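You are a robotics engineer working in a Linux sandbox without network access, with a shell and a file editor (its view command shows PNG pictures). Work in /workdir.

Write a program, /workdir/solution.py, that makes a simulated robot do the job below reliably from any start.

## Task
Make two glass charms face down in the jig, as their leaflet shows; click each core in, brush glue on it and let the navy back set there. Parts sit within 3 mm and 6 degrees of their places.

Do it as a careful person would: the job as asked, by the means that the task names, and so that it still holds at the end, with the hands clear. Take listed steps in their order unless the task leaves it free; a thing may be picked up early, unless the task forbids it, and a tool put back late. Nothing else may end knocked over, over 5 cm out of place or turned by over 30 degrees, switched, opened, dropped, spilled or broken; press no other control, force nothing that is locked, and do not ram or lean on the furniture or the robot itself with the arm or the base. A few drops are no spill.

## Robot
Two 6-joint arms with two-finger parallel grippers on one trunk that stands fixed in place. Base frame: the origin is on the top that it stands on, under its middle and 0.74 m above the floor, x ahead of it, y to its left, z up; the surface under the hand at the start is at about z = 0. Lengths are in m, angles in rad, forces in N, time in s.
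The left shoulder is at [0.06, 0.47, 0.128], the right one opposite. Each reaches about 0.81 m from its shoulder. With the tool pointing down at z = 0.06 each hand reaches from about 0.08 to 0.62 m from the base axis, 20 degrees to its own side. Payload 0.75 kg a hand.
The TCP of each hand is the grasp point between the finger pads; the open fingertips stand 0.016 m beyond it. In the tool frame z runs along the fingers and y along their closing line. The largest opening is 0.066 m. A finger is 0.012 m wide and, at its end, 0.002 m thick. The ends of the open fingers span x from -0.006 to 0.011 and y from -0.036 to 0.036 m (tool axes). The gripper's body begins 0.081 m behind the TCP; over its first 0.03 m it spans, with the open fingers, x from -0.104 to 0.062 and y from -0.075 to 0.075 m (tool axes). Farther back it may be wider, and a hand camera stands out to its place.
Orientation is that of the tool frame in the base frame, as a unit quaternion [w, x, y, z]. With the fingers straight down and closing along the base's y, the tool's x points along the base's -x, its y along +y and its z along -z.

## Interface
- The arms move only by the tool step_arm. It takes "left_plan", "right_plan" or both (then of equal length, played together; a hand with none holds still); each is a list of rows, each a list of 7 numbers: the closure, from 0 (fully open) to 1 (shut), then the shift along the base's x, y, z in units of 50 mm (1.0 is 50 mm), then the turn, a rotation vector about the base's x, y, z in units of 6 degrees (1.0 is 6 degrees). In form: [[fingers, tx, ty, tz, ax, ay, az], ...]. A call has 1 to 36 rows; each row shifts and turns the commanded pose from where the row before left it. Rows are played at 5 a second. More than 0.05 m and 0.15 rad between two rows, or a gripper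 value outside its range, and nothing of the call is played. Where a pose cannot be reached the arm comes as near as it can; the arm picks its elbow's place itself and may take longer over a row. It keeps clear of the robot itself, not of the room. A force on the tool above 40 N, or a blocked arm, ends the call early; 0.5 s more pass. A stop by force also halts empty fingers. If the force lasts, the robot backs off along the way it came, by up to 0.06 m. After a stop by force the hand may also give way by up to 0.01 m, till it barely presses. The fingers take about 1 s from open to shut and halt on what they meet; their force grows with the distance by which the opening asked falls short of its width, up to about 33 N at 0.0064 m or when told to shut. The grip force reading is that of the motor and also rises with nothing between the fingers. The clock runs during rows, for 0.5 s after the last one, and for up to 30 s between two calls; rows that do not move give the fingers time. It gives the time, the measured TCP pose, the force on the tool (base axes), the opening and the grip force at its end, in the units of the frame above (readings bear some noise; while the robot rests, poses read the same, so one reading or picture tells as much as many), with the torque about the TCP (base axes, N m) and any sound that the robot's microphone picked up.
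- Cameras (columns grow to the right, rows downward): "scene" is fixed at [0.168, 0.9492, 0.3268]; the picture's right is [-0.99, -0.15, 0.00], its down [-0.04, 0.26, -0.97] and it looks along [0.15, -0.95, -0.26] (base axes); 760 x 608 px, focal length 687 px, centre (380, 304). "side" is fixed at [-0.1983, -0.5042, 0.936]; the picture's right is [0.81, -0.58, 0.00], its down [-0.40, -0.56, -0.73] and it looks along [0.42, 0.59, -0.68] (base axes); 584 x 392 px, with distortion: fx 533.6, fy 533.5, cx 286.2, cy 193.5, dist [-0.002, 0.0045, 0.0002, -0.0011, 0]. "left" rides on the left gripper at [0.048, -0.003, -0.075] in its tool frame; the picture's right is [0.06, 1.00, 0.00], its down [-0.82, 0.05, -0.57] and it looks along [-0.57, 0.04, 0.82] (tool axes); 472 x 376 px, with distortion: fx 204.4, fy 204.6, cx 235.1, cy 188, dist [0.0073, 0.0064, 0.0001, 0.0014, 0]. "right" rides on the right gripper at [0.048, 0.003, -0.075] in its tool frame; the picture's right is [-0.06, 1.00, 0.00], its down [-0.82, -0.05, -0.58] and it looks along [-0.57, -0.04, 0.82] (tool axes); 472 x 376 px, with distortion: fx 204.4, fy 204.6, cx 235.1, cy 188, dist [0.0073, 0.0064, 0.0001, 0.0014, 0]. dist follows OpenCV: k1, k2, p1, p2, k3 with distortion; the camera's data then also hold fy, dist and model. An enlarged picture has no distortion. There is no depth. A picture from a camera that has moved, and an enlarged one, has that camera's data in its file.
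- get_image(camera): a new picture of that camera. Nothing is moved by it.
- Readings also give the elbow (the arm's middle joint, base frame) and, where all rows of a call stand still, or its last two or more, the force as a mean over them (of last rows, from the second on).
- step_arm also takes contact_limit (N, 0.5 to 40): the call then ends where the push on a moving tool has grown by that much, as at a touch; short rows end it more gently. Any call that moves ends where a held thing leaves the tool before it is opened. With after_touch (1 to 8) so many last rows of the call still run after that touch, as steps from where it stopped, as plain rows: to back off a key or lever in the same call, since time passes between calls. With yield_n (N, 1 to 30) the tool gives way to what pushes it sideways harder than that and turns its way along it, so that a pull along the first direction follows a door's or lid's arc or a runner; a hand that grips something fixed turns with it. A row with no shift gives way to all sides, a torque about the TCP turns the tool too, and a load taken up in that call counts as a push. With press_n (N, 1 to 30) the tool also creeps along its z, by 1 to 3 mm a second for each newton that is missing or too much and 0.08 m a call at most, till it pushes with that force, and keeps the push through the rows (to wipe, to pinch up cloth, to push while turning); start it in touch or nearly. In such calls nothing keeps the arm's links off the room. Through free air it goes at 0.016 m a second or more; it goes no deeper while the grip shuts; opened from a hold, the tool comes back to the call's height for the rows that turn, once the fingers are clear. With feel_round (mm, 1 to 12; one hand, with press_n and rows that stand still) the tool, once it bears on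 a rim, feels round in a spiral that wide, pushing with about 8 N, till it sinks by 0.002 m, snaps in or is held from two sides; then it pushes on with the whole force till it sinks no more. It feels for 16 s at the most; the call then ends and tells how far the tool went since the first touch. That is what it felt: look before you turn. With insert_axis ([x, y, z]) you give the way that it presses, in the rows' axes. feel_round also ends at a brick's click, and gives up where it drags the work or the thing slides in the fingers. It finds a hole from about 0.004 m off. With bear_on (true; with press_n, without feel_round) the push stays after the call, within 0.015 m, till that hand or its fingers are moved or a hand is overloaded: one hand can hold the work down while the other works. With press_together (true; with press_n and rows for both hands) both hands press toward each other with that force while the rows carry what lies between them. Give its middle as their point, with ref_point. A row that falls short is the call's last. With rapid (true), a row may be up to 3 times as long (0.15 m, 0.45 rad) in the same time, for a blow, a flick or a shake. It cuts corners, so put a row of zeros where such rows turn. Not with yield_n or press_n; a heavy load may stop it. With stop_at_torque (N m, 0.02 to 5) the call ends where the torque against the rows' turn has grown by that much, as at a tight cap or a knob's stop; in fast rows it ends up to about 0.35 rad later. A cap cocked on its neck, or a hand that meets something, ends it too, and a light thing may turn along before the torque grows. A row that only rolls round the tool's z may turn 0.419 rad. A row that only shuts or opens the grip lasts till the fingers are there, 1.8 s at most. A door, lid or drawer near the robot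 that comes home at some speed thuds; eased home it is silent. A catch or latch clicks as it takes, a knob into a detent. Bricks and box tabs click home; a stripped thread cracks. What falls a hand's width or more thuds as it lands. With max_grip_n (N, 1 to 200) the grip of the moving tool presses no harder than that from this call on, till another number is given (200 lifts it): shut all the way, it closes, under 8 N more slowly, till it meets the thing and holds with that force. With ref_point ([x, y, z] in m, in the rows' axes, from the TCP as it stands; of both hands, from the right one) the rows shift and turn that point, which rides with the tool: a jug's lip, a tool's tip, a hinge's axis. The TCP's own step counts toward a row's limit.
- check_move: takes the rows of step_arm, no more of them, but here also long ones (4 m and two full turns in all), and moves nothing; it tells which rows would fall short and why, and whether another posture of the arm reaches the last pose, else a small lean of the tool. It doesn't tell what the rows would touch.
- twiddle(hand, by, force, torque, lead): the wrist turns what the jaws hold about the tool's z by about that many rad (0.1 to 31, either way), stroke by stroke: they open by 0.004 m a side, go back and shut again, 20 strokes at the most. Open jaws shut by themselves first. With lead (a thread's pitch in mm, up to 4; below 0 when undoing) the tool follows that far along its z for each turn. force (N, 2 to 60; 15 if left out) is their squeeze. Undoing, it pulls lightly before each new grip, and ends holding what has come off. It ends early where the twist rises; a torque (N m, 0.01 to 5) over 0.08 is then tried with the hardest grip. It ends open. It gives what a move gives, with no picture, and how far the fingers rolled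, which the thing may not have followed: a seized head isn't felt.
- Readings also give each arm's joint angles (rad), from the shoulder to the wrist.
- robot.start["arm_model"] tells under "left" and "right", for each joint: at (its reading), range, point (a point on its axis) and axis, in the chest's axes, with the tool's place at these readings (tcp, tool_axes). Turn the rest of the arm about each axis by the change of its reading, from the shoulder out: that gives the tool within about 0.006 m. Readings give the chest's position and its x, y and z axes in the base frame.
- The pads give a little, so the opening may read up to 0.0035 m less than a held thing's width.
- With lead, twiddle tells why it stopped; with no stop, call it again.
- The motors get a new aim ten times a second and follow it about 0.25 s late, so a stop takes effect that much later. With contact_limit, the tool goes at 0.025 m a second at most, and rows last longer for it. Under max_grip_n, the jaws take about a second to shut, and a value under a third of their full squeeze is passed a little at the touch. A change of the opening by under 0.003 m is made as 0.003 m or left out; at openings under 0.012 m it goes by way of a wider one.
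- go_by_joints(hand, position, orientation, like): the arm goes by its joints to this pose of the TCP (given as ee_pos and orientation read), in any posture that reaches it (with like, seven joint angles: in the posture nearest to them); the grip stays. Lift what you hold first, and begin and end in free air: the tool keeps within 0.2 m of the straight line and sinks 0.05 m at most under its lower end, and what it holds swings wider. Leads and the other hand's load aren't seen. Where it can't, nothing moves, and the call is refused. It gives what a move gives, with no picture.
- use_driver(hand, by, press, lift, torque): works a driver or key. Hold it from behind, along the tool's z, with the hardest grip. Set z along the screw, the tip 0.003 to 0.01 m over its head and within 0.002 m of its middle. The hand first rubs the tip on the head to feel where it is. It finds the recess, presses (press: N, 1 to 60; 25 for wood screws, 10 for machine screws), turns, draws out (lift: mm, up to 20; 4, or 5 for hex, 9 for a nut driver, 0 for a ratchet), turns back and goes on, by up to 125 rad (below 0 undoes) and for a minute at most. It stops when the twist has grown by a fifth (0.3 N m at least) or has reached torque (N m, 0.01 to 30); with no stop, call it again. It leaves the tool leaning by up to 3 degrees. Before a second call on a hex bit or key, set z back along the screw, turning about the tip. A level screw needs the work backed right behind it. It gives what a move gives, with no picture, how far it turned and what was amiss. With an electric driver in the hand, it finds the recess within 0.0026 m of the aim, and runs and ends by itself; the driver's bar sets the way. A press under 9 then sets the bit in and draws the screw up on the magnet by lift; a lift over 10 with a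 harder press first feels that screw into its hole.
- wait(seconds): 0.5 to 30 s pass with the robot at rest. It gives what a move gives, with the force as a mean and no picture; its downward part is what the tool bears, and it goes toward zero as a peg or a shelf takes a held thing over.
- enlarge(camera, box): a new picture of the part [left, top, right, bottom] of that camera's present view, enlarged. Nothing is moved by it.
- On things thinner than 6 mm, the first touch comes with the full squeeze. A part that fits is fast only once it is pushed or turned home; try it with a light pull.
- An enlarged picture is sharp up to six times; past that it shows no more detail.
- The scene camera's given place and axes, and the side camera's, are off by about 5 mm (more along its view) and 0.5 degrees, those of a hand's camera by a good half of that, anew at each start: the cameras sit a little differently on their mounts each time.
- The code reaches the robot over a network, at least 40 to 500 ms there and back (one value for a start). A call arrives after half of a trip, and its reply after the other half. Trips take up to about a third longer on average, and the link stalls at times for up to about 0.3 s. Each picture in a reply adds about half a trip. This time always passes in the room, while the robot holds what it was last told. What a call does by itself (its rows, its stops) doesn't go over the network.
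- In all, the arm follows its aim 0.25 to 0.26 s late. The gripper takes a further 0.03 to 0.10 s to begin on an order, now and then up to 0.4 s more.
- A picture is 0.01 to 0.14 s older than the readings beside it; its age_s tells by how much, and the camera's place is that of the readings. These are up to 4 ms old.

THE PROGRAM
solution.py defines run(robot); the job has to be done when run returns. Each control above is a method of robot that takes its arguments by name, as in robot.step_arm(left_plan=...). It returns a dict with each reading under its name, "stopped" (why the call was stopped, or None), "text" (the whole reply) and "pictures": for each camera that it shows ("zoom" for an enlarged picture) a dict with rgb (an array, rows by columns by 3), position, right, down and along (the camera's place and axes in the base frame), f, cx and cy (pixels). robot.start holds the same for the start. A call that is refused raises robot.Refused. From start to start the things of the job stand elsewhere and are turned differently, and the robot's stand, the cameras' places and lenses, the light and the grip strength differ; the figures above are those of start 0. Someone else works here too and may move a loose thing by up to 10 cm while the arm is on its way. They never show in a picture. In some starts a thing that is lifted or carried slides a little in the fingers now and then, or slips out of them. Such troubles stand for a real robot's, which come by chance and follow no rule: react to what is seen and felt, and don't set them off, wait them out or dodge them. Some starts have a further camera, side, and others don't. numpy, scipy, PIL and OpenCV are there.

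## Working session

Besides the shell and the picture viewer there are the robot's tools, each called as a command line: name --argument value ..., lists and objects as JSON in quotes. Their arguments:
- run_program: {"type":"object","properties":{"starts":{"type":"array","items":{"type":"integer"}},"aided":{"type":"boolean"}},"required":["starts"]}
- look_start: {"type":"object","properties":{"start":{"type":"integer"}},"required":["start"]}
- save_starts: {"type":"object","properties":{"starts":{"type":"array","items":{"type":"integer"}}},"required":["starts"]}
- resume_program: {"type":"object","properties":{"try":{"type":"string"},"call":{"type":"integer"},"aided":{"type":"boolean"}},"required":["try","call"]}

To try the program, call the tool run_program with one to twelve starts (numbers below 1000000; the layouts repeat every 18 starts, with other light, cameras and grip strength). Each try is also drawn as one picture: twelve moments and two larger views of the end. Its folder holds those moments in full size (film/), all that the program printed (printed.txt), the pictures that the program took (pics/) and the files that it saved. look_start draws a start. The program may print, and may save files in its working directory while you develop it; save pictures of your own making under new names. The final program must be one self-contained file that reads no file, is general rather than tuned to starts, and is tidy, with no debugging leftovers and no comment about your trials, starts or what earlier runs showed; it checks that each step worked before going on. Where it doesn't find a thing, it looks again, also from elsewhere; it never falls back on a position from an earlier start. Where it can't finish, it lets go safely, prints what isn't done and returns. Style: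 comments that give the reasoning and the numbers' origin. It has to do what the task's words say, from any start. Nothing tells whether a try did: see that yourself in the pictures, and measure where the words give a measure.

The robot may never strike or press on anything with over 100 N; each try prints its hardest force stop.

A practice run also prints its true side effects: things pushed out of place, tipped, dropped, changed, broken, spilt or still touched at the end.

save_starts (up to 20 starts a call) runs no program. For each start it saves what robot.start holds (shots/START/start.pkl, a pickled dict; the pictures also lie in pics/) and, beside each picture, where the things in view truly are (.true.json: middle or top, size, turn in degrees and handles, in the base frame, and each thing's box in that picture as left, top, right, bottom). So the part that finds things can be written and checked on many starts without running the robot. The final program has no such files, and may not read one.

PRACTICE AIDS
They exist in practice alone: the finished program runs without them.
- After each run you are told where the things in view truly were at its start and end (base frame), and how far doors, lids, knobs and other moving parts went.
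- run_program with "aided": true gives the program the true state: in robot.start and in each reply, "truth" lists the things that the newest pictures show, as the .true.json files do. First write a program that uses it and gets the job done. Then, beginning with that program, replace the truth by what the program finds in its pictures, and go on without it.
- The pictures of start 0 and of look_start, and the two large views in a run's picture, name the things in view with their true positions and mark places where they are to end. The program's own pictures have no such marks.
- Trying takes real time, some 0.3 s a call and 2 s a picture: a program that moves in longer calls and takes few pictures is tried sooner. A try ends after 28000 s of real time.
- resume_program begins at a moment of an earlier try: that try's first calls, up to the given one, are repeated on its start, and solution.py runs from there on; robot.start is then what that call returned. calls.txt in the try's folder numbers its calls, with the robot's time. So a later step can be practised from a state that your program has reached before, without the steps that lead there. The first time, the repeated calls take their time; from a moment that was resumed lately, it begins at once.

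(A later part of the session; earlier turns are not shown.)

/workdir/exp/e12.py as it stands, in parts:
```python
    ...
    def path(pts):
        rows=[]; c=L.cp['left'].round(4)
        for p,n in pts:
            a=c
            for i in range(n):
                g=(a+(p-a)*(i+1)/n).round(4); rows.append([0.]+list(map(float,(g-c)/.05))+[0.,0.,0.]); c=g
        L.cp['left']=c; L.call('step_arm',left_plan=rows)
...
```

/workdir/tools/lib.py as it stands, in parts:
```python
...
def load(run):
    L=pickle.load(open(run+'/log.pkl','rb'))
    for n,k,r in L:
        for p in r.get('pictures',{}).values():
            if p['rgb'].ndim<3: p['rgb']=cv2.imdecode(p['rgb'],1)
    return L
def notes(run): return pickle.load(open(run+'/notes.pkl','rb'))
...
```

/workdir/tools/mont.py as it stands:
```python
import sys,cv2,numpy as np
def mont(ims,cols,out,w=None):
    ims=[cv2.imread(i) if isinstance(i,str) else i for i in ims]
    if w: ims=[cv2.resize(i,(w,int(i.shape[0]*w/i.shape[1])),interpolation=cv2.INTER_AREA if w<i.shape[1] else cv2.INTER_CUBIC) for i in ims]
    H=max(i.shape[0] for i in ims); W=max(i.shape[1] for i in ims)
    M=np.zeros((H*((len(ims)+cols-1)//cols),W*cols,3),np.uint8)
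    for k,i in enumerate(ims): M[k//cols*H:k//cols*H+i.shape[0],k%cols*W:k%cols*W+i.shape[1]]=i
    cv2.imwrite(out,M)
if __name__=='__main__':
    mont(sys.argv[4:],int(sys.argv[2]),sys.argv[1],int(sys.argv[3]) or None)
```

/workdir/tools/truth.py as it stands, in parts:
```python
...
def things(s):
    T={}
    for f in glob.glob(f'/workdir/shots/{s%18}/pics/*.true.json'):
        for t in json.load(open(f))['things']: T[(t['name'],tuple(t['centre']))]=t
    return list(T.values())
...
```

```bash
cd /workdir && cat src/60_job.py src/70_steps.py
```

```text
# ---------------------------------------------------------------- the job

SIDES = (1, -1)     # the left and the right nest, each with its board
HOVER = 35 * MM


def note(*_):
    pass


class Grasp:
    """How a thing is held: the tool's pose in the thing's frame, and the opening to come with."""

    def __init__(self, yaw, lean, grip, height, gap):
        R = pointing(yaw, lean)
        self.point, self.gap = grip_point(lean, height), gap
        self.tool = Pose(R, grip * Z - R @ self.point)


class Bench:
    """The left arm, what it knows of the things on the table, and its ways between them."""

    def __init__(self, robot):
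        self.robot, self.arm = robot, Arm(robot)
        self.jig, self.leaflet, self.boards, self.bezels = None, None, {}, []
        self.stacks = {side: [] for side in SIDES}      # what lies on each nest
        self.load = np.zeros((0, 3))                    # points of the held thing, in the tool frame

    def lying(self, side):
        return [kind for kind in DISCS if kind not in self.stacks[side]]

    def nest(self, side, jig=None):
        return (jig or self.jig) @ flat(0, side * NEST_Y, NEST_TOP)

    def obstacles(self, but=None):
        """All that stands on the table, but for what lies at this place."""
        # The table, the trunk and the arm's own foot.
        fixed, loose = [Block(Pose(), (2000, 2000), 0, 0), Block(Pose(), (0, 0), 60, 1000),
                        Block(flat(*self.arm.chain.points[0][:2], 0), (0, 0), 70, 170)], []
        if self.leaflet:
            fixed.append(Slope(self.leaflet))
        if self.jig:
            fixed += [Block(self.jig, (40, 80), 0, 12), Block(self.jig, (12, 104), 0, 7)]
            for side in SIDES:
                fixed.append(Block(self.nest(side), (0, 0), 30, 0))
                fixed += [Block(self.nest(side).shifted(self.jig.R @ pin), (0, 0), 2, 6) for pin in PINS]
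        for side, board in self.boards.items():
            extra = board @ flat(74 * MM, side * 38 * MM, 0)
            fixed += [Block(board, (107.5, 70), 0, 8), Block(extra, (0, 0), 25, 25 if side > 0 else 46)]
            if side < 0 and not len(self.load):
                loose.append((extra.p, Block(extra, (0, 0), 13, 124)))
            for kind in DISCS:
                stand = board @ flat(*kind.place(side)[:2], 0)
                loose.append((stand.p, Block(stand, (0, 0), 19 if kind in self.lying(side) else 16, 21)))
        loose += [(bezel.p, Block(bezel, (0, 0), 21.5, 8)) for bezel in self.bezels]
        return fixed + [block for p, block in loose if but is None or np.hypot(*(p - but)[:2]) > 15 * MM]

    def raised(self, pose, height):
        """The angles for a pose lifted to a height, leaning outward as far as the reach needs."""
        axis = unit(np.cross(pose.p - self.arm.chain.points[0], Z))
        for lean in np.arange(0, 41, 4) * DEG:
            q = self.arm.angles(Pose(turn(axis * lean) @ pose.R, (*pose.p[:2], max(height, pose.p[2]))))
            if q is not None:
                return q
        raise Trouble("a place is out of reach")

    def go(self, goal):
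        """Up, across and down to a pose in free air, over the lowest way that is clear."""
        arm, obstacles = self.arm, self.obstacles()
        points = np.vstack([finger_points(arm.gap), BODY_POINTS, self.load])
        start = arm.hand
        for height in (0.06, 0.09, 0.13, 0.17, 0.21, 0.26):
            up = [self.raised(start, z) for z in np.arange(height, start.p[2], -0.04)[::-1]]
            down = [self.raised(goal, z) for z in [*np.arange(height, goal.p[2], -0.04), 0]]
            across = np.linspace(([arm.q] + up)[-1], down[0], 25)
            room = [clearance(obstacles, arm.model.hand(q) @ points) for q in across]
            # The arm trails and sags by up to 15 mm on its way.
            if min(room) > min(25 * MM, room[0] - 3 * MM, room[-1] - 3 * MM) and min(room) > 15 * MM:
                return arm.follow([arm.q] + up + down)
        raise Trouble("there is no clear way")

    def hover(self, goal):
        """Comes to rest at a pose; a second short move takes out the first one's 2 degrees of lag."""
        arm, above = self.arm, goal.shifted(10 * MM * Z)
        if np.linalg.norm(arm.hand.p - goal.p) > 0.04 or np.linalg.norm(turn_between(arm.hand.R, goal.R)) > 0.3:
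            self.go(above)
        arm.follow([arm.q, self.raised(above, 0)])
        arm.come_down(goal.p - arm.hand.p)

    def possible(self, goal, gap, obstacles, margin):
        """Whether the hand can come down to this pose, with the fingers clear by a margin."""
        return (clearance(obstacles, goal @ finger_points(gap)) > margin
                and clearance(obstacles, goal @ BODY_POINTS) > 12 * MM
                and all(self.within_reach(goal.shifted(z * Z)) for z in (HOVER + 15 * MM, 0)))

    def within_reach(self, goal):
        q = self.arm.angles(goal)
        # A nearly straight elbow or wrist can't set the hand finely.
        return q is not None and q[2] > 0.5 and q[4] > 0.3

    def prepare(self):
        """Parks the right arm, learns the left arm's errors and finds the things."""
        right = read_pose(self.robot.start, "right").p
        if right[1] > -0.3:
            way = np.array([0.33, -0.40, 0.26]) - right
            rows = int(np.linalg.norm(way) / 0.03) + 1
            self.robot.step_arm(right_plan=[[0, *(way / rows / (50 * MM)).tolist(), 0, 0, 0]] * rows)
        self.arm.open(rows=1)
        views = self.survey()
        calibration = Calibration(self.arm.model)
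        self.learn_at_jig(calibration, views)
        # The boards lie far apart, so they show how the arm's foot is tilted.
        self.find_boards(views)
        things = {side: calibration.add_thing(board) for side, board in self.boards.items()}
        for view in views:
            for thing, outline in [(0, jig_outline)] + [(thing, board_outline) for thing in things.values()]:
                if np.linalg.norm(view.camera.p - calibration.pose(thing).p) < 0.45:
                    calibration.add_view(thing, view, outline, calibration.pose(thing), spread(2, 2, 0.7, 1))
        calibration.adjust(2, 2)
        # Edges are found to a few tenths of a pixel; a larger misfit means a wrong model.
        if calibration.adjust(0.3) > 0.3:
            raise Trouble("the pictures of the jig and the boards don't agree")
        self.jig = calibration.pose(0)
        self.boards = {side: calibration.pose(thing) for side, thing in things.items()}
        note("cal", calibration.x, self.jig.R, self.jig.p)
        self.find_leaflet(views)
        self.find_bezels(views)

    def survey(self):
        views = []
        for x, y, z, lean in SURVEY:
            self.go(Pose(pointing(0, lean * DEG), (x, y, z)))
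            views.append(self.arm.look())
        return views

    def learn_at_jig(self, calibration, views):
        arm = self.arm
        found = [Map([view], NEST_TOP, TOP_LOW, TOP_HIGH, 4 * MM).match(
            jig_drawing, 0.1, np.arange(-90, 90, 6) * DEG) for view in views]
        self.jig, score = max(found, key=lambda f: f[1])
        if score < 0.55:
            raise Trouble("the jig isn't in sight")
        calibration.add_thing(self.jig)
        for yaw, lean, distance in JIG_LOOKS:
            middle = self.jig @ (NEST_TOP * Z)
            camera = pointing(self.jig.yaw + yaw * DEG, lean * DEG) @ arm.model.mount.R
            goal = Pose(camera, middle - distance * camera[:, 2]) @ arm.model.mount.inverse()
            if arm.angles(goal) is None:
                continue
            self.go(goal)
            view = arm.look(middle, 0.2)
            guess, _ = Map([view], NEST_TOP, middle - 0.13, middle + 0.13, 1.5 * MM).match(
                jig_drawing, 0.1, self.jig.yaw + np.arange(-12, 13, 3) * DEG)
            if calibration.add_view(0, view, jig_outline, guess, spread(5, 5, 2, 2)):
                calibration.adjust(3, 2)
                self.jig = calibration.pose(0)
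        if len(calibration.edges) < len(JIG_LOOKS) / 2:
            raise Trouble("the jig isn't seen well enough")
        calibration.add_fingers(arm.look(arm.hand @ (5 * MM * Z), 0.075))

    def find_boards(self, views):
        plan = Map(views, 8 * MM, TOP_LOW, TOP_HIGH, 3 * MM)
        for side in SIDES:
            drawing = board_drawing(side, self.lying(side))
            board, score = plan.match(drawing, 0.136, np.arange(-180, 180, 6) * DEG)
            if score < 0.45:
                raise Trouble("a board isn't in sight")
            nearest = sorted(views, key=lambda view: np.linalg.norm(view.camera.p - board.p))[:3]
            self.boards[side] = Fit(nearest, board_outline, board, spread(3, 0, 0, 2.5)).pose

    def find_leaflet(self, views):
        self.leaflet, score = Map(views, 0, TOP_LOW, TOP_HIGH, 3 * MM).match(
            leaflet_drawing, 0.201, np.arange(-30, 31, 2) * DEG)
        if score < 0.5:
            raise Trouble("the leaflet isn't in sight")

    def find_bezels(self, views):
        plan = Map(views, 5 * MM, TOP_LOW, TOP_HIGH, 1.5 * MM)
        rounds = [self.nest(side).p for side in SIDES] + [
            board @ place for side, board in self.boards.items()
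            for place in [kind.place(side) for kind in DISCS] + [np.array([74, side * 38, 0]) * MM]]
        where = (self.leaflet.inverse() @ plan.points)[..., 0] < -15 * MM
        self.bezels = []
        for place in rounds:
            where &= np.linalg.norm((plan.points - place)[..., :2], axis=-1) > 22 * MM
        for _ in range(2 - sum(map(bool, self.stacks.values()))):
            bezel, score = plan.match(bezel_drawing, 0.029, [0], where)
            where &= np.linalg.norm(plan.points - bezel.p, axis=-1) > 30 * MM
            print('bezel', bezel.p * 1e3, score)
            self.bezels.append(bezel)


class Job(Bench):
    """The leaflet's steps."""

    def choose(self, grasps, thing, place, width):
        """The first of these grasps that works both where the thing lies and at its place."""
        here, there = self.obstacles(but=thing.p), self.obstacles()
        for grasp in grasps:
            if (self.possible(thing @ grasp.tool, grasp.gap, here, 1.5 * MM)
                    and self.possible(place @ grasp.tool, width + 6 * MM, there, 0.7 * MM)):
                return grasp
        return None

    def pick(self, thing, grasp, force, width):
        """Takes a thing from the hover over it; returns its pose in the tool frame."""
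        arm = self.arm
        arm.open(grasp.gap, 1)
        miss = arm.settle(grasp.point, thing @ grasp.tool @ grasp.point, np.array([1, 1, 0.6]) * MM)
        arm.shut(force)
        print('   pick miss', miss * 1e3, 'gap', arm.gap)
        if not -3 * MM < arm.gap - width < 1 * MM:
            raise Dropped("the fingers didn't close on it")
        held = arm.hand.inverse() @ thing
        held.p[1] = 0       # the fingers centre it
        before = arm.hand
        arm.rise(HOVER)
        print('   rose', (arm.hand.p - before.p) * 1e3, arm.slack * 1e3)
        return held

    def aim(self, side, held, outline):
        """Hovers beside a nest, where one picture shows the jig and the held thing."""
        arm, nest = self.arm, self.nest(side)
        tool = nest @ held.inverse()
        ahead = unit(tool.R[:, 0] * [-1, -1, 0])
        self.hover(tool.shifted(40 * MM * Z + 30 * MM * ahead))
        view = arm.look(nest @ (20 * MM * Z) + 12 * MM * ahead, 0.095)
        jig = Fit([view], lambda eye: jig_outline(eye, not self.stacks[side]), self.jig, spread(0.8, 0.6, 0))
        # Between the pads it can slide and rock, but not move or tilt across them.
        thing = Fit([view], outline, arm.hand @ held, np.array([1.5 * MM, 0.15 * MM, 1 * MM, 0.3 * DEG, 2.5 * DEG, 1e-6]), arm.hand.R)
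        nest = self.nest(side, jig.pose)
        fits = [jig, thing]
        if self.stacks[side]:
            bezel = Fit([view], rim_outline, nest, spread(0.6, 0, 0))
            fits.append(bezel)
            print('   bezel on nest', (nest.inverse() @ bezel.pose.p) * 1e3, round(bezel.support, 2))
            nest = bezel.pose
        new = arm.hand.inverse() @ thing.pose
        print('   jig', (jig.pose.p - self.jig.p) * 1e3, round(jig.support, 2), 'held moved', (new.p - held.p) * 1e3,
              turn_between(held.R, new.R) / DEG, round(thing.support, 2))
        note('fits', *fits)
        return nest, new

    def set_bezel(self, side):
        arm = self.arm
        guess = min(self.bezels, key=lambda bezel: -side * bezel.p[1])
        away = guess.p - arm.chain.points[0]
        looks = [Grasp(np.arctan2(away[1], away[0]) + yaw * DEG, lean * DEG, 20 * MM, 0, arm.OPEN)
                 for lean in range(0, 41, 5) for yaw in (0, -30, 30, -60, 60)]
        look = next(g for g in looks if self.possible((guess @ g.tool).shifted(10 * MM * Z), g.gap, self.obstacles(), 5 * MM))
        self.hover((guess @ look.tool).shifted(HOVER * Z))
        view = arm.look(guess.p, 0.11)
        fit = Fit([view], bezel_outline, guess, spread(5, 0.7, 0.5))
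        bezel, clear = find_tab([view], fit.pose)
        note('fits', fit)
        print('bezel', bezel.p * 1e3, round(bezel.slant / DEG), 'tab', round(bezel.yaw / DEG), round(clear, 2), round(fit.support, 2))
        options = [(lean / 10 + abs(yaw) / 25 + (depth < 4) + (gap < 55) + flip / 1000,
                    Grasp((yaw + flip) * DEG, lean * DEG, BEZEL_HEIGHT - (depth - 2) * MM, 2 * MM, gap * MM))
                   for lean in range(0, 36, 5) for yaw in range(-50, 51, 10) for flip in (0, 180)
                   for depth in (5, 3.5) for gap in (56, 50)]
        grasp = self.choose([g for _, g in sorted(options, key=lambda o: o[0])], bezel,
                            self.nest(side).shifted(2 * MM * Z), 2 * BEZEL_RADIUS)
        if grasp is None:
            raise Trouble("no grasp")
        self.hover((bezel @ grasp.tool).shifted(HOVER * Z))
        second = arm.look(bezel.p, 0.1)
        fit = Fit([second], bezel_outline, bezel, spread(1.5, 0.7, 0.5))
        note('fits', fit)
        print('   again', (fit.pose.p - bezel.p) * 1e3, round(fit.pose.slant / DEG), round(fit.support, 2))
        bezel, clear = find_tab([view, second], fit.pose)
        held = self.pick(bezel, grasp, 12, 2 * BEZEL_RADIUS)
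        self.bezels.remove(guess)
        nest, held = self.aim(side, held, bezel_outline)
        miss = arm.settle(held.p, nest.p + 6.5 * MM * Z, np.array([0.55, 0.55, 1]) * MM)
        arm.shift((-4 * MM * Z, 8))
        print('   miss', miss * 1e3, 'down', (arm.hand @ held.p - nest.p) * 1e3, arm.force)
        arm.open(50 * MM, 1)
        arm.rise(HOVER)
        self.stacks[side].append('bezel')
        self.check(side, None)

    def check(self, side, kind):
        arm, nest = self.arm, self.nest(side)
        arm.open(rows=2)
        view = arm.look(nest.p + 5 * MM * Z, 0.085)
        jig = Fit([view], lambda eye: jig_outline(eye, False), self.jig, spread(0.8, 0.6, 0))
        nest = self.nest(side, jig.pose)
        bezel = Fit([view], rim_outline, nest, spread(0.6, 0, 0))
        tab, clear = find_tab([view], bezel.pose)
        note('fits', jig, bezel)
        print('   after: bezel', (nest.inverse() @ bezel.pose.p) * 1e3, round(bezel.support, 2), 'tab', round(wrap(tab.yaw - nest.yaw) / DEG), round(clear, 2))
        note('truth', nest.p)

    def set_disc(self, side, kind, off=0):
        arm, board = self.arm, self.boards[side]
        guess = board @ Pose(p=kind.place(side))
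        place = self.nest(side).shifted((BEZEL_HEIGHT + 3 * MM + kind.rim / 2) * Z)
        away = place.p - arm.chain.points[0]
        radial = (np.arctan2(away[1], away[0]) - place.yaw) / DEG
        options = [(abs(lean) / 5 + abs(yaw - radial) / 40 + 3 * (abs(abs(yaw) - 90) < 25),
                    Grasp(yaw * DEG, lean * DEG, -kind.rim / 2, 2 * MM, 52 * MM))
                   for lean in range(-20, 41, 5) for yaw in range(-180, 180, 15)]
        grasp = self.choose([g for _, g in sorted(options, key=lambda o: o[0])], guess, place, 2 * DISC_RADIUS)
        if grasp is None:
            raise Trouble("no grasp")
        self.hover((guess @ grasp.tool).shifted(HOVER * Z))
        fit = Fit([arm.look(guess.p, 0.08)], kind.outline, guess, spread(4, 0.7, 0.5))
        note('fits', fit)
        print(kind.name, side, (fit.pose.p - guess.p) * 1e3, round(fit.support, 2), 'yaw', round(np.arctan2(-grasp.tool.R[0, 1], grasp.tool.R[1, 1]) / DEG), 'lean', round(180 - grasp.tool.slant / DEG))
        held = self.pick(fit.pose, grasp, 4, 2 * DISC_RADIUS)
        bezel, held = self.aim(side, held, kind.outline)
        over = (arm.hand.R @ (held.p - PAD_CORNER))[2]
        miss = arm.settle(held.p, off * arm.hand.R[:, 1] + bezel.p + (BEZEL_HEIGHT + 1 * MM + over) * Z, np.array([0.45, 0.45, 0.8]) * MM)
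        print('   miss', miss * 1e3, 'over', over * 1e3, arm.force)
        if off: return
        arm.open(46 * MM, 1)
        arm.rise(HOVER)
        self.stacks[side].append(kind)
        self.check(side, kind)

    def take_brush(self):
        arm, guess = self.arm, self.boards[-1] @ BRUSH_ON_BOARD
        away = guess.p - arm.chain.points[0]
        R = pointing(np.arctan2(away[1], away[0]), 30 * DEG)
        point, ahead = np.array([3, 0, 4]) * MM, unit(R[:, 2] * [1, 1, 0])
        self.hover(Pose(R, guess @ (95 * MM * Z) - R @ point - 40 * MM * ahead))
        view = arm.look(guess @ (60 * MM * Z), 0.13)
        holder = Fit([view], holder_outline, guess, spread(3, 0.5, 0.2))
        brush = Fit([view], standing_brush_outline, holder.pose, spread(0.7, 0.3, 1.5))
        note('fits', holder, brush)
        print('holder', (holder.pose.p - guess.p) * 1e3, holder.support, brush.support, brush.pose.slant / DEG)
        arm.open(50 * MM, 1)
        arm.shift((40 * MM * ahead, 4))
        arm.settle(point, brush.pose @ (70 * MM * Z), np.ones(3) * 1.5 * MM)
        arm.shut(20)
        self.holder, self.held = holder.pose, arm.hand.inverse() @ brush.pose
        self.held.p[1] = 0
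        self.tool_at_holder = arm.hand.R
        arm.rise(50 * MM)
        self.load = self.held @ (np.linspace(BRUSH_TIP, BRUSH_TOP, 12)[:, None] * Z)

    def fit_brush(self, view):
        arm = self.arm
        grip = Pose(p=70 * MM * Z)
        fit = Fit([view], lambda eye: held_brush_outline(grip @ eye).placed(grip.inverse()), arm.hand @ self.held @ grip,
                  np.array([1.5 * MM, 0.15 * MM, 1.5 * MM, 0.3 * DEG, 2 * DEG, 0.3 * DEG]), arm.hand.R)
        new = arm.hand.inverse() @ fit.pose @ grip.inverse()
        print('   brush tip moved', (new @ (BRUSH_TIP * Z) - self.held @ (BRUSH_TIP * Z)) * 1e3, round(fit.support, 2))
        self.held = new
        return fit

    def glue(self, side, offsets=(5.5, -5.5), length=17):
        arm, core = self.arm, self.nest(side) @ (8 * MM * Z)
        away = unit((core - arm.chain.points[0]) * [1, 1, 0])
        R = pointing(np.arctan2(away[1], away[0]), 27 * DEG)
        tip = self.held @ (BRUSH_TIP * Z)
        self.hover(Pose(R, core + 20 * MM * Z - 8 * MM * away - R @ tip))
        view = arm.look(core + 18 * MM * Z, 0.11)
        bezel = Fit([view], rim_outline, self.nest(side), spread(1, 0.5, 0))
        note('fits', bezel, self.fit_brush(view))
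        print('   bezel', (bezel.pose.p - self.nest(side).p) * 1e3, bezel.support)
        tip, core, sideways = self.held @ (BRUSH_TIP * Z), bezel.pose @ (8 * MM * Z), np.cross(Z, away)
        for offset in offsets:
            miss = arm.settle(tip, core + (offset * away + length / 2 * sideways + Z) * MM, np.array([2, 2, 1]) * MM)
            arm.shift((-length * MM * sideways, 10))
            print('   stroke', miss * 1e3, (arm.hand @ tip - core) * 1e3, arm.reply['time'])
            arm.rise(20 * MM)
        arm.look(core, 0.06)
        note('pic')

    def return_brush(self):
        arm, tip = self.arm, self.held @ (BRUSH_TIP * Z)
        R = turn(turn_between(self.tool_at_holder @ self.held.R, self.holder.R) * [1, 1, 0]) @ self.tool_at_holder
        self.hover(Pose(R, self.holder @ ((HOLDER_TOP + 12 * MM) * Z) - R @ tip))
        view = arm.look(self.holder @ (50 * MM * Z), 0.14)
        holder = Fit([view], holder_outline, self.holder, spread(3, 0.5, 0.2))
        note('fits', holder, self.fit_brush(view))
        print('holder', (holder.pose.p - self.holder.p) * 1e3, holder.support)
        shoulder = self.held @ (40 * MM * Z)
        miss = arm.settle(shoulder, holder.pose @ ((HOLDER_TOP + 4 * MM) * Z), np.array([0.8, 0.8, 2]) * MM)
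        arm.shift((-(7 * MM - miss[2]) * Z, 10))
        print('   miss', miss * 1e3, (arm.hand @ shoulder - holder.pose.p) * 1e3, (arm.hand @ self.held).slant / DEG, arm.force)
        arm.open(50 * MM, 1)
        self.load = np.zeros((0, 3))
        ahead = unit(arm.hand.R[:, 2] * [1, 1, 0])
        arm.shift((20 * MM * Z - 45 * MM * ahead, 5))
        view = arm.look(holder.pose @ (60 * MM * Z), 0.13)
        brush = Fit([view], standing_brush_outline, holder.pose, spread(0.7, 0.3, 1.5))
        note('fits', brush)
        print('   back', brush.support, brush.pose.slant / DEG)
```

```bash
cd /workdir && cat mk.sh tools/dev.py tools/lib.py tools/see.py tools/crop.py tools/mkres.py exp/p4.py exp/p2.py; ls tools exp runs | head -120
```

```text
#!/bin/bash
# usage: mk.sh exp/file.py   -> solution.py = src + dev wrapper + experiment
cd /workdir; cat src/[1-8]*.py tools/dev.py "$@" > solution.py; python -m py_compile solution.py && echo built


import pickle, time, traceback
np.set_printoptions(linewidth=200,suppress=True,precision=2)
class Rec:
    def __init__(s,robot): s._r=robot; s.start=robot.start; s.Refused=robot.Refused; s.log=[('start',{},robot.start)]; s.notes=[]
    def __getattr__(s,name):
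        def f(**k):
            r=getattr(s._r,name)(**k); s.log.append((name,k,r)); return r
        return f
    def save(s):
        out=[]
        for n,k,r in s.log:
            r=dict(r); r['pictures']={c:{**p,'rgb':cv2.imencode('.png',np.asarray(p['rgb']))[1]} for c,p in r.get('pictures',{}).items() if n!='start' or c=='left'}; out.append((n,k,r))
        pickle.dump(out,open('log.pkl','wb')); pickle.dump(s.notes,open('notes.pkl','wb'))
def run(robot):
    rec=Rec(robot); REC[:]=[rec]
    try: experiment(rec)
    except Exception: traceback.print_exc(file=__import__('sys').stdout)
    finally: rec.save()
REC=[]
def note(tag,*a):
    rec=REC[0]; i=len(rec.log)-1
    if tag=='cal': rec.notes.append((tag,)+a); print('cal',a[0]*1e3)
    elif tag=='fits':
        rec.notes.append((i,tag,[(m.view.pixels(f.pose.inverse()@c,m.points),f.on_edge[:len(m.points)]) for f in a if hasattr(f,'on_edge') for m,c in zip(f.matches[-1:],f.cameras[-1:])]))
    elif tag=='truth':
        T=[t for t in rec.log[-1][2].get('truth',[]) if np.hypot(*(np.array(t['centre'])-a[0])[:2])<.025]
        if T: print('   TRUE',' '.join('%s(%d,%d y%d t%d z%d)'%(t['name'][:3],round(t['centre'][0]*1e3),round(t['centre'][1]*1e3),t['yaw'],t['tilt'],round(t['foot_top_z'][1]*1e3)) for t in T))
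    else: rec.notes.append((i,tag)+a)
def tell(name):
    print('   T',[(t['centre'],t['yaw'],t['tilt'],t['foot_top_z']) for t in REC[0].log[-1][2].get('truth',[]) if name in t['name']])
import glob,pickle,sys,os
sys.path.insert(0,'/workdir/tools')
from mont import mont
for _f in sorted(glob.glob('/workdir/src/[1-8]*.py')): exec(compile(open(_f).read(),_f,'exec'))
np.set_printoptions(linewidth=200,suppress=True,precision=2)
def load(run):
    L=pickle.load(open(run+'/log.pkl','rb'))
    for n,k,r in L:
        for p in r.get('pictures',{}).values():
            if p['rgb'].ndim<3: p['rgb']=cv2.imdecode(p['rgb'],1)
    return L
def notes(run): return pickle.load(open(run+'/notes.pkl','rb'))
class Replay:
    def __init__(s,log): s.log=log; s.start=log[0][2]; s.i=0; s.Refused=Exception
    def __getattr__(s,name):
        def f(**k):
            s.i+=1; n,_,r=s.log[s.i]; assert n==name,(s.i,n,name); return r
        return f
def rgb_of(m,wb=True):
    t=m.tones.copy()
    if wb: t[...,1:]-=np.median(t[m.seen][:,1:],0)
    L,a,b=np.moveaxis(t,-1,0); g=L-(a-b)/3; return np.ascontiguousarray((np.exp(np.stack([g-b,g,g+a],-1))*150-8).clip(0,255).astype(np.uint8)*m.seen[...,None])
def views_of(log,model):
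    out=[]; last=log[0][2]
    for i,(n,k,r) in enumerate(log[1:],1):
        if 'left_ee_pos' in r: last=r
        if k.get('camera')=='left':
            v=View(list(r['pictures'].values())[0],model,np.array(last['left_joint angles'])[model.chain.used],last['left_finger_gap']); v.i=i; v.kind=n; v.raw=list(r['pictures'].values())[0]['rgb']; out.append(v)
    return out
def paint(v,items,k=1):
    im=cv2.resize(v.rgb.astype(np.uint8)[:,:,::-1],None,fx=k,fy=k,interpolation=cv2.INTER_CUBIC)
    for uv,col in items:
        for u in (np.reshape(uv,(-1,2))+.5)*k-.5:
            if np.abs(u).max()<5000: cv2.circle(im,tuple((u*16).round().astype(int).tolist()),14,col,-1,cv2.LINE_AA,4)
    return im
def setup(run):
    """log, model, jig, dict call->view"""
    log=load('runs/'+run); N=notes('runs/'+run); c=next(n for n in N if n[0]=='cal'); m=Model(log[0][2]); m.set(c[1])
    return log,m,Pose(c[2],c[3]),{v.i:v for v in views_of(log,m)}
from lib import *
# usage: see.py run [cols] [slice or call numbers]  : noted pictures with overlays
run=sys.argv[1]; cols=int(sys.argv[2]) if len(sys.argv)>2 else 5
log=load('runs/'+run); N={n[0]:n for n in notes('runs/'+run)}; ims=[]
I=[i for i,(n,k,r) in enumerate(log) if i and r.get('pictures') and i in N]
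if len(sys.argv)>3: I=eval('I['+sys.argv[3]+']') if ':' in sys.argv[3] else [int(i) for i in sys.argv[3].split(',')]
w=min(944,1760//cols)
for i in I:
    im=list(log[i][2]['pictures'].values())[0]['rgb'][:,:,::-1]; k=w/im.shape[1]; im=cv2.resize(im,None,fx=k,fy=k,interpolation=cv2.INTER_AREA if k<1 else cv2.INTER_CUBIC); n=N.get(i,(i,''))
    if n[1]=='fits':
        for uv,ok in n[2]:
            for u,o in list(zip((uv+.5)*k-.5,ok))[::1 if k>1 else 2]: cv2.circle(im,tuple((u*16).round().astype(int).tolist()),14,(255,0,255) if o else (255,255,0),-1,cv2.LINE_AA,4)
    cv2.putText(im,f'{i} {n[1] if n[1]!="fits" else ""}',(5,22),0,.7,(0,0,255),2); ims.append(im)
mont(ims,cols,'view/a.png')
from lib import *
# usage: crop.py run cols calls [x0,y0,x1,y1 as shares] : raw pictures, cropped
run=sys.argv[1]; cols=int(sys.argv[2]); log=load('runs/'+run); ims=[]
b=[float(x) for x in sys.argv[4].split(',')] if len(sys.argv)>4 else [0,0,1,1]
for i in map(int,sys.argv[3].split(',')):
    im=list(log[i][2]['pictures'].values())[0]['rgb'][:,:,::-1]; h,w=im.shape[:2]; im=im[int(b[1]*h):int(b[3]*h),int(b[0]*w):int(b[2]*w)]
    k=1760/cols/im.shape[1]; im=cv2.resize(im,None,fx=k,fy=k,interpolation=cv2.INTER_CUBIC); cv2.putText(im,str(i),(5,22),0,.7,(0,0,255),2); ims.append(im)
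print(h,w); mont(ims,cols,'view/a.png')
# usage: mkres.py run exp.py : solution.py that resumes with the knowledge that prepare() had in that run
from lib import *
run=sys.argv[1]; log=load('runs/'+run); N=notes('runs/'+run); st=log[0][2]
S=next((n[1] for n in N if n[0]=='state'),None)
if S is None:
    J=Bench(Replay(log)); J.prepare(); P=lambda p:(p.R.tolist(),p.p.tolist())
    S=dict(cal=next(n for n in N if n[0]=='cal')[1].tolist(),jig=P(J.jig),leaflet=P(J.leaflet),boards={s:P(b) for s,b in J.boards.items()})
    N.append(('state',S)); pickle.dump(N,open('runs/'+run+'/notes.pkl','wb'))
pic={k:(np.asarray(v).tolist() if k!='rgb' else None) for k,v in st['pictures']['left'].items()}
head={'arm_model':st['arm_model'],'chest position':st['chest position'],'pictures':{'left':pic}}
txt=f'''
STATE={S!r}
HEAD={head!r}
def resumed(robot,stack=4,closure=0):
    HEAD['pictures']['left']['rgb']=np.zeros((376,472,3),np.uint8)
    r=robot.start if 'left_ee_pos' in robot.start else robot._r.wait(seconds=.5)
    robot.start={{**r,**HEAD}}; robot.log[0]=('start',{{}},robot.start)
    J=Job(robot); P=lambda p:Pose(np.array(p[0]),p[1]); J.arm.model.set(np.array(STATE['cal'])); J.arm.closure=closure
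    J.jig=P(STATE['jig']); J.leaflet=P(STATE['leaflet']); J.boards={{s:P(b) for s,b in STATE['boards'].items()}}
    J.stacks={{s:(['bezel']+DISCS)[:n] for s,n in zip(SIDES,np.broadcast_to(stack,2))}}
    robot.notes+=[('cal',np.array(STATE['cal']),J.jig.R,J.jig.p),('state',STATE)]
    return J
'''
open('exp/_head.py','w').write(txt); os.system('./mk.sh exp/_head.py '+' '.join(sys.argv[2:]))
print(S['boards'])
def experiment(robot):
    J=Job(robot); J.prepare(); arm=J.arm; P=lambda p:(p.R.tolist(),p.p.tolist())
    robot.notes.append(('state',dict(cal=robot.notes[0][1].tolist(),jig=P(J.jig),leaflet=P(J.leaflet),boards={s:P(b) for s,b in J.boards.items()},call=len(robot.log)-1)))
    for guess in J.bezels:
        away = guess.p - arm.chain.points[0]
        for y0 in (30,-30):
            looks = [Grasp(np.arctan2(away[1], away[0]) + yaw * DEG, lean * DEG, 20 * MM, 0, arm.OPEN) for lean in range(0, 41, 5) for yaw in (y0,y0/2,0,2*y0)]
            look = next(g for g in looks if J.possible((guess @ g.tool).shifted(20 * MM * Z), g.gap, J.obstacles(), 5 * MM))
            J.hover((guess @ look.tool).shifted(HOVER * Z)); arm.look(guess.p, 0.12); note('pic',guess.p)
def experiment(robot):
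    J=Job(robot); J.prepare(); arm=J.arm
    for side in SIDES: J.set_bezel(side)
    for kind in DISCS[:3]:
        for side in SIDES: J.set_disc(side,kind)
    arm.shut(30)
    for side in SIDES:
        nest=J.nest(side); g=Grasp(-.8,0,BEZEL_HEIGHT+1*MM,0,0); J.hover((nest@g.tool).shifted(.02*Z))
        arm.settle(g.point,nest@((BEZEL_HEIGHT+3*MM)*Z),np.ones(3)*1.5*MM)
        for n in (5,10,18,26):
            arm.shift((np.zeros(3),5),press_n=n); r=arm.reply
            print('press',n,(arm.hand@g.point-nest.p)*1e3,arm.force,r['time'],r['stopped'],r['text'].split('chest axes')[1].split('\n')[1:])
        arm.shift((.05*Z,4)); J.check(side,None); arm.shut(30)
exp:
_head.py
b1.py
b2.py
b3.py
b4.py
b5.py
base.py
c1.py
e1.py
e10.py
e11.py
e12.py
e2.py
e3.py
e4.py
e5.py
e6.py
e7.py
e8.py
e9.py
p1.py
p2.py
p3.py
p4.py
shear.py

runs:
002_start1
003_start4
003_start6
004_start0
005_start0
006_start3
007_start6
008_start0
008_start1
008_start14
008_start6
009_start0
009_start6
010_start0
011_start0
011_start1
012_start0
013_start1
013_start3
014_start1
014_start3
015_start1
015_start3
016_start13
016_start9
017_start10
017_start15
018_start10
018_start15
019_start16
020_start10
020_start15
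021_start15
022_start15
023_start15
024_start15
025_start15
026_start15
027_start15
028_start15
029_start10
029_start3
030_start16
030_start2
030_start5
030_start6
030_start7
030_start8

tools:
cal1.py
cal2.py
calls.py
crop.py
dev.py
dims.py
jl.py
kin.py
lib.py
meas.py
mkres.py
mont.py
over.py
rnd.py
rnd2.py
see.py
still.py
t1.py
t10.py
t11.py
t12.py
t13.py
t14.py
t2.py
t3.py
t4.py
t5.py
t6.py
t7.py
t8.py
t9.py
tq.py
truth.py
```

```bash
cd /workdir && cat > tools/t15.py <<'E'
from lib import *
ims=[]
for s in (2,5,6,7,8,16):
    run=f'runs/030_start{s}'; log=load(run)
    for n in notes(run):
        if n[1:2]==('pic',) :
            im=list(log[n[0]][2]['pictures'].values())[0]['rgb'][:,:,::-1]; im=cv2.resize(im,(440,350),interpolation=cv2.INTER_AREA)
            cv2.putText(im,f'{s}:{n[0]} {(n[2][:2]*1e3).round()}',(5,22),0,.6,(0,0,255),2); ims.append(im)
    while len(ims)%4: ims.append(np.zeros((350,440,3),np.uint8))
mont(ims[:12],4,'view/a.png'); mont(ims[12:],4,'view/b.png')
E
sed -i 's/if n\[1:2\]==(.pic.,) :/if isinstance(n[1],str) and n[1]=="pic":/' tools/t15.py; python tools/t15.py; cat tools/truth.py; ls shots | head -30
```

```text
import json,glob
def things(s):
    T={}
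    for f in glob.glob(f'/workdir/shots/{s%18}/pics/*.true.json'):
        for t in json.load(open(f))['things']: T[(t['name'],tuple(t['centre']))]=t
    return list(T.values())
if __name__=='__main__':
    for s in range(18):
        T=things(s); f=lambda n:' '.join('(%d,%d,%d%s)'%(t['centre'][0]*1e3,t['centre'][1]*1e3,t['yaw'],' z%d'%(t['centre'][2]*1e3) if n=='brass bezel' and t['centre'][2]>.0045 else '') for t in sorted(T,key=lambda t:-t['centre'][1]) if t['name']==n)
        print(s,'bez',f('brass bezel'),'| cab',f('glass cabochon'),'| back',f('navy card back'))
    print(sorted({t['name'] for s in range(18) for t in things(s)}))
0
1
10
11
12
13
14
15
16
17
2
3
4
5
6
7
8
9
```

View /workdir/view/a.png

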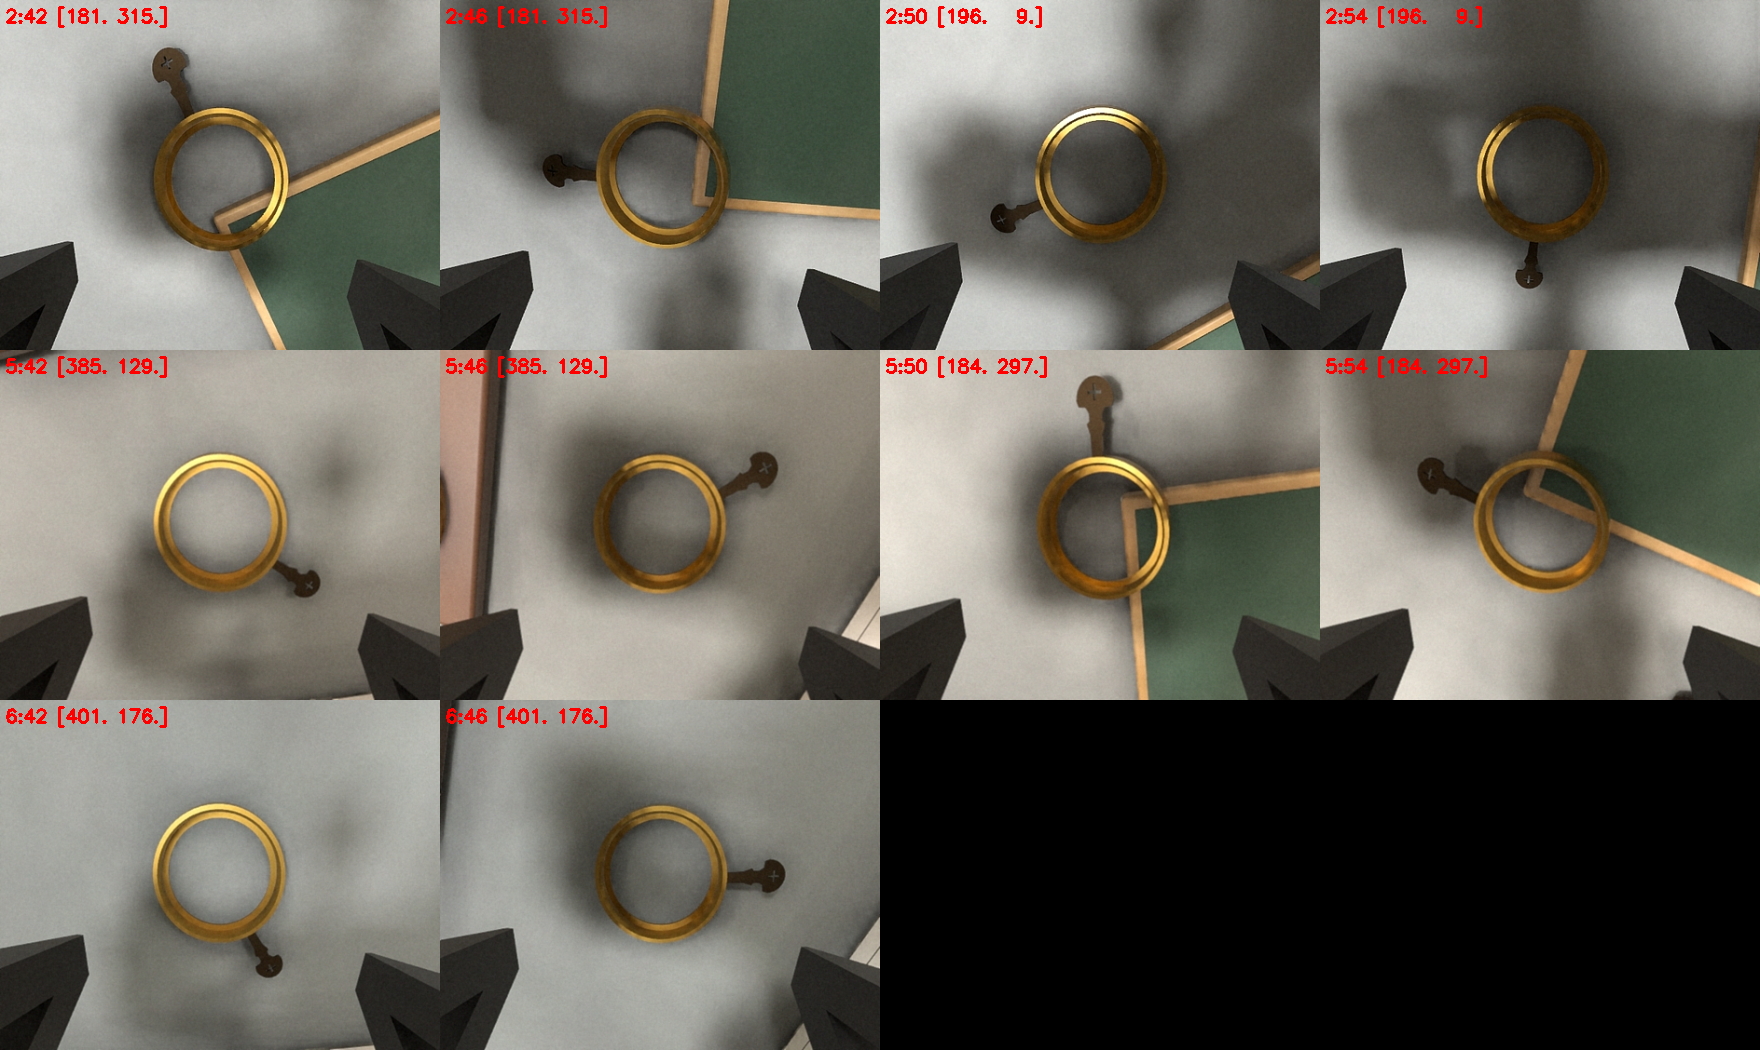

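View /workdir/view/b.png

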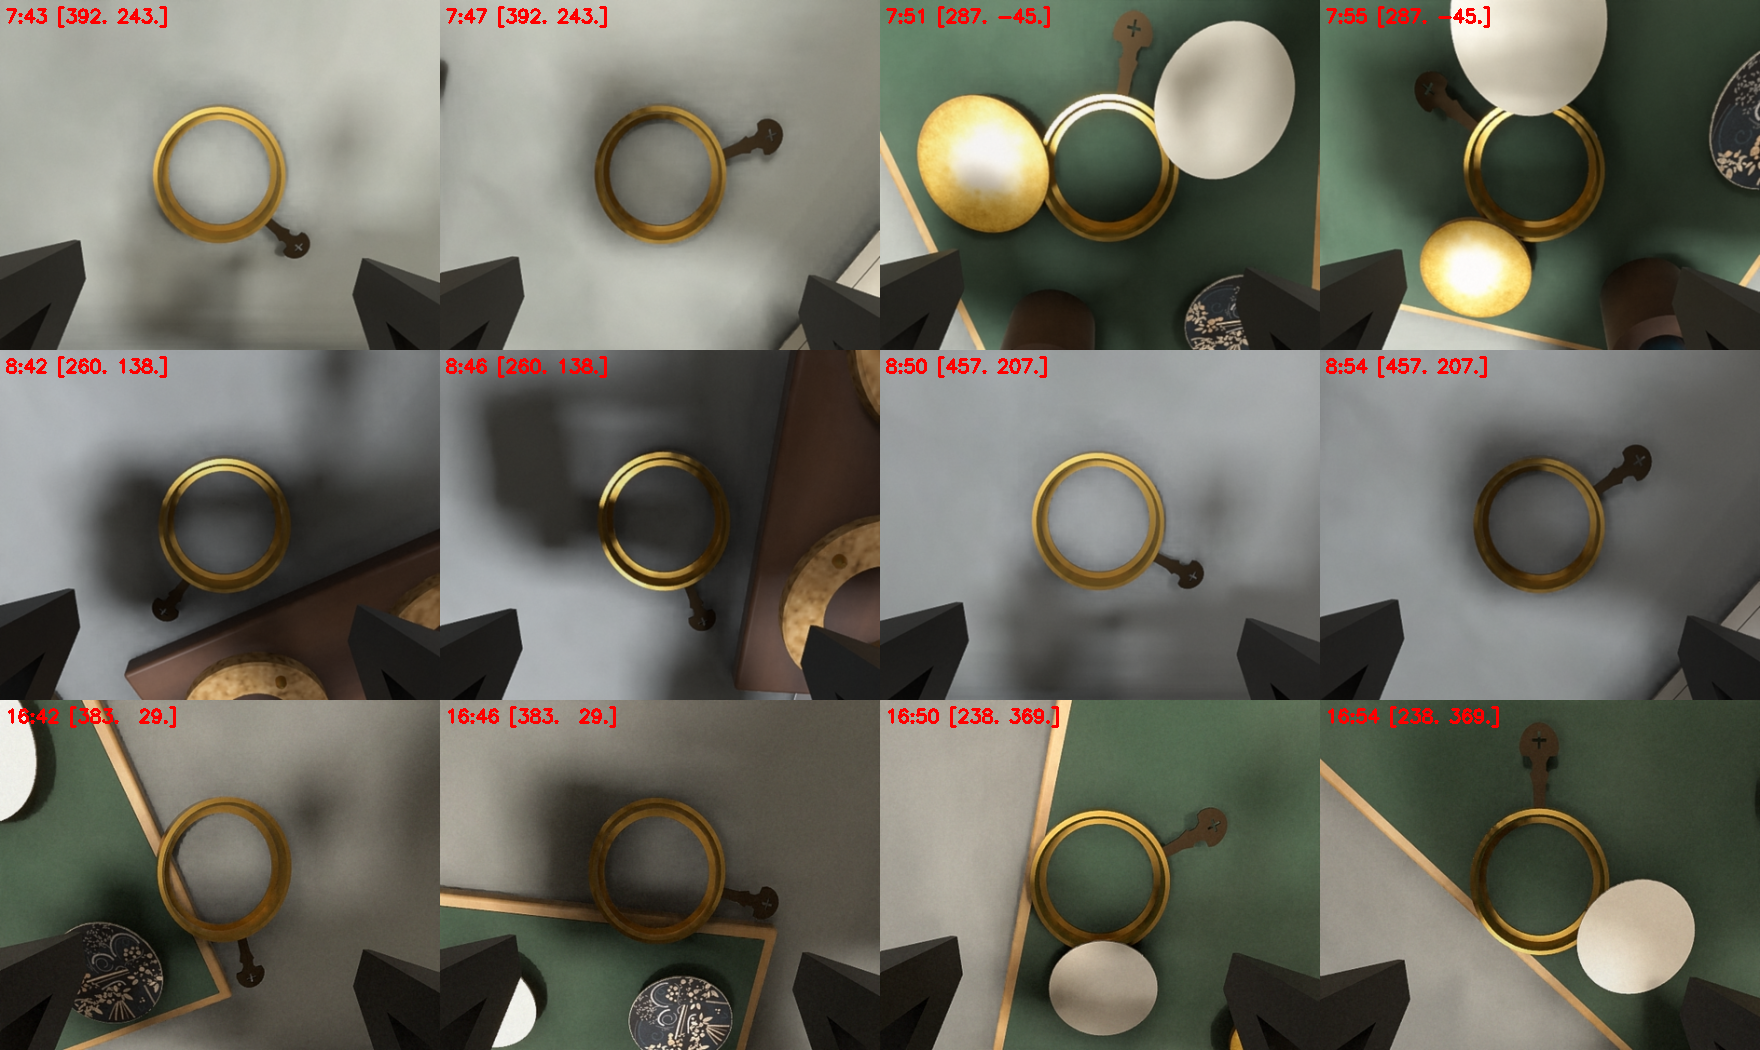

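```bash
cd /workdir && python tools/truth.py; python - <<'E'
import sys; sys.path.insert(0,'tools')
from truth import things
for s in (2,4,5,6,7,16):
    for t in things(s):
        if t['name']=='brass bezel': print(s,{k:v for k,v in t.items() if k not in('box','name')})
E
```

```text
0 bez (447,153,99) (192,97,159) | cab (224,382,-82) (330,-83,-93) | back (384,333,-82) (485,-20,-93)
1 bez (409,140,-16) (167,-104,-29) | cab (272,449,-118) (283,-77,-89) | back (374,316,-118) (433,-4,-89)
2 bez (177,315,99 z6) (200,1,162) | cab (215,418,-83) (304,-28,-93) | back (375,368,-83) (459,35,-93)
3 bez (108,164,-178) (411,147,-1) | cab (207,392,-69) (235,-88,-74) | back (374,381,-69) (362,21,-74)
4 bez (219,258,138 z6) (441,119,-45) | cab (237,388,-72) (311,-63,-89) | back (403,367,-72) (462,10,-89)
5 bez (169,304,74 z8) (387,141,-44) | cab (226,405,-103) (229,-65,-96) | back (358,302,-103) (387,-11,-96)
6 bez (405,185,-65) (379,-65,-175 z8) | cab (187,374,-88) (180,-86,-80) | back (341,309,-88) (318,9,-80)
7 bez (403,253,-39) (284,-33,48 z12) | cab (202,436,-87) (194,-42,-109) | back (357,373,-87) (361,-26,-109)
8 bez (463,216,-27) (267,132,-153) | cab (276,457,-111) (228,-57,-95) | back (393,337,-111) (386,0,-95)
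9 bez (200,191,62) (415,97,91) | cab (170,351,-77) (235,-80,-83) | back (334,316,-77) (378,8,-83)
10 bez (144,102,92) (408,92,-137) | cab (212,450,-88) (250,-80,-90) | back (366,385,-88) (402,-10,-90)
11 bez (248,277,-47) (385,131,32) | cab (247,465,-100) (241,-89,-90) | back (383,369,-100) (393,-20,-90)
12 bez (375,475,80) (152,-32,145) | cab (253,374,-84) (253,-93,-91) | back (412,321,-84) (406,-24,-91)
13 bez (389,154,173) (141,134,-50) | cab (241,447,-100) (125,-70,-90) | back (379,352,-100) (278,-2,-90)
14 bez (375,203,178) (200,145,-145) | cab (161,360,-78) (208,-86,-86) | back (324,324,-78) (355,-6,-86)
15 bez (148,194,-136) (417,176,149) | cab (220,432,-110) (228,-63,-100) | back (338,314,-110) (390,-20,-100)
16 bez (233,377,33 z12) (392,30,-95 z9) | cab (208,458,-102) (250,-94,-87) | back (343,359,-102) (399,-17,-87)
17 bez (118,194,43) (403,135,-157) | cab (208,437,-81) (268,-91,-88) | back (369,393,-81) (417,-16,-88)
['album back cover', 'album front cover', 'album leaflet', 'album page', 'brass bezel', 'brush glue', 'charm leaflet', 'glass cabochon', 'inked core', 'left layer board', 'navy card back', 'nut board', 'page board', 'picture disc', 'right layer board', 'sample charm', 'spine strap']
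2 {'centre': [0.177, 0.315, 0.006], 'size': [0.043, 0.062, 0.008], 'yaw': 99.0, 'tilt': 14, 'foot_top_z': [-0.006, 0.018]}
2 {'centre': [0.2, 0.001, 0.004], 'size': [0.043, 0.062, 0.008], 'yaw': 162.0, 'tilt': 0, 'foot_top_z': [0.0, 0.008]}
4 {'centre': [0.219, 0.258, 0.006], 'size': [0.043, 0.062, 0.008], 'yaw': 138.0, 'tilt': 12, 'foot_top_z': [-0.005, 0.017]}
4 {'centre': [0.441, 0.119, 0.004], 'size': [0.043, 0.062, 0.008], 'yaw': -45.0, 'tilt': 0, 'foot_top_z': [0.0, 0.008]}
5 {'centre': [0.169, 0.304, 0.008], 'size': [0.043, 0.062, 0.008], 'yaw': 74.0, 'tilt': 15, 'foot_top_z': [-0.002, 0.019]}
5 {'centre': [0.387, 0.141, 0.004], 'size': [0.043, 0.062, 0.008], 'yaw': -44.0, 'tilt': 0, 'foot_top_z': [0.0, 0.008]}
6 {'centre': [0.405, 0.185, 0.004], 'size': [0.043, 0.062, 0.008], 'yaw': -65.0, 'tilt': 0, 'foot_top_z': [0.0, 0.008]}
6 {'centre': [0.379, -0.065, 0.008], 'size': [0.043, 0.062, 0.008], 'yaw': -175.0, 'tilt': 12, 'foot_top_z': [0.0, 0.017]}
7 {'centre': [0.403, 0.253, 0.004], 'size': [0.043, 0.062, 0.008], 'yaw': -39.0, 'tilt': 0, 'foot_top_z': [0.0, 0.008]}
7 {'centre': [0.284, -0.033, 0.012], 'size': [0.043, 0.062, 0.008], 'yaw': 48.0, 'tilt': 0, 'foot_top_z': [0.008, 0.016]}
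16 {'centre': [0.233, 0.377, 0.012], 'size': [0.043, 0.062, 0.008], 'yaw': 33.0, 'tilt': 0, 'foot_top_z': [0.008, 0.016]}
16 {'centre': [0.392, 0.03, 0.009], 'size': [0.043, 0.062, 0.008], 'yaw': -95.0, 'tilt': 13, 'foot_top_z': [-0.001, 0.018]}
```

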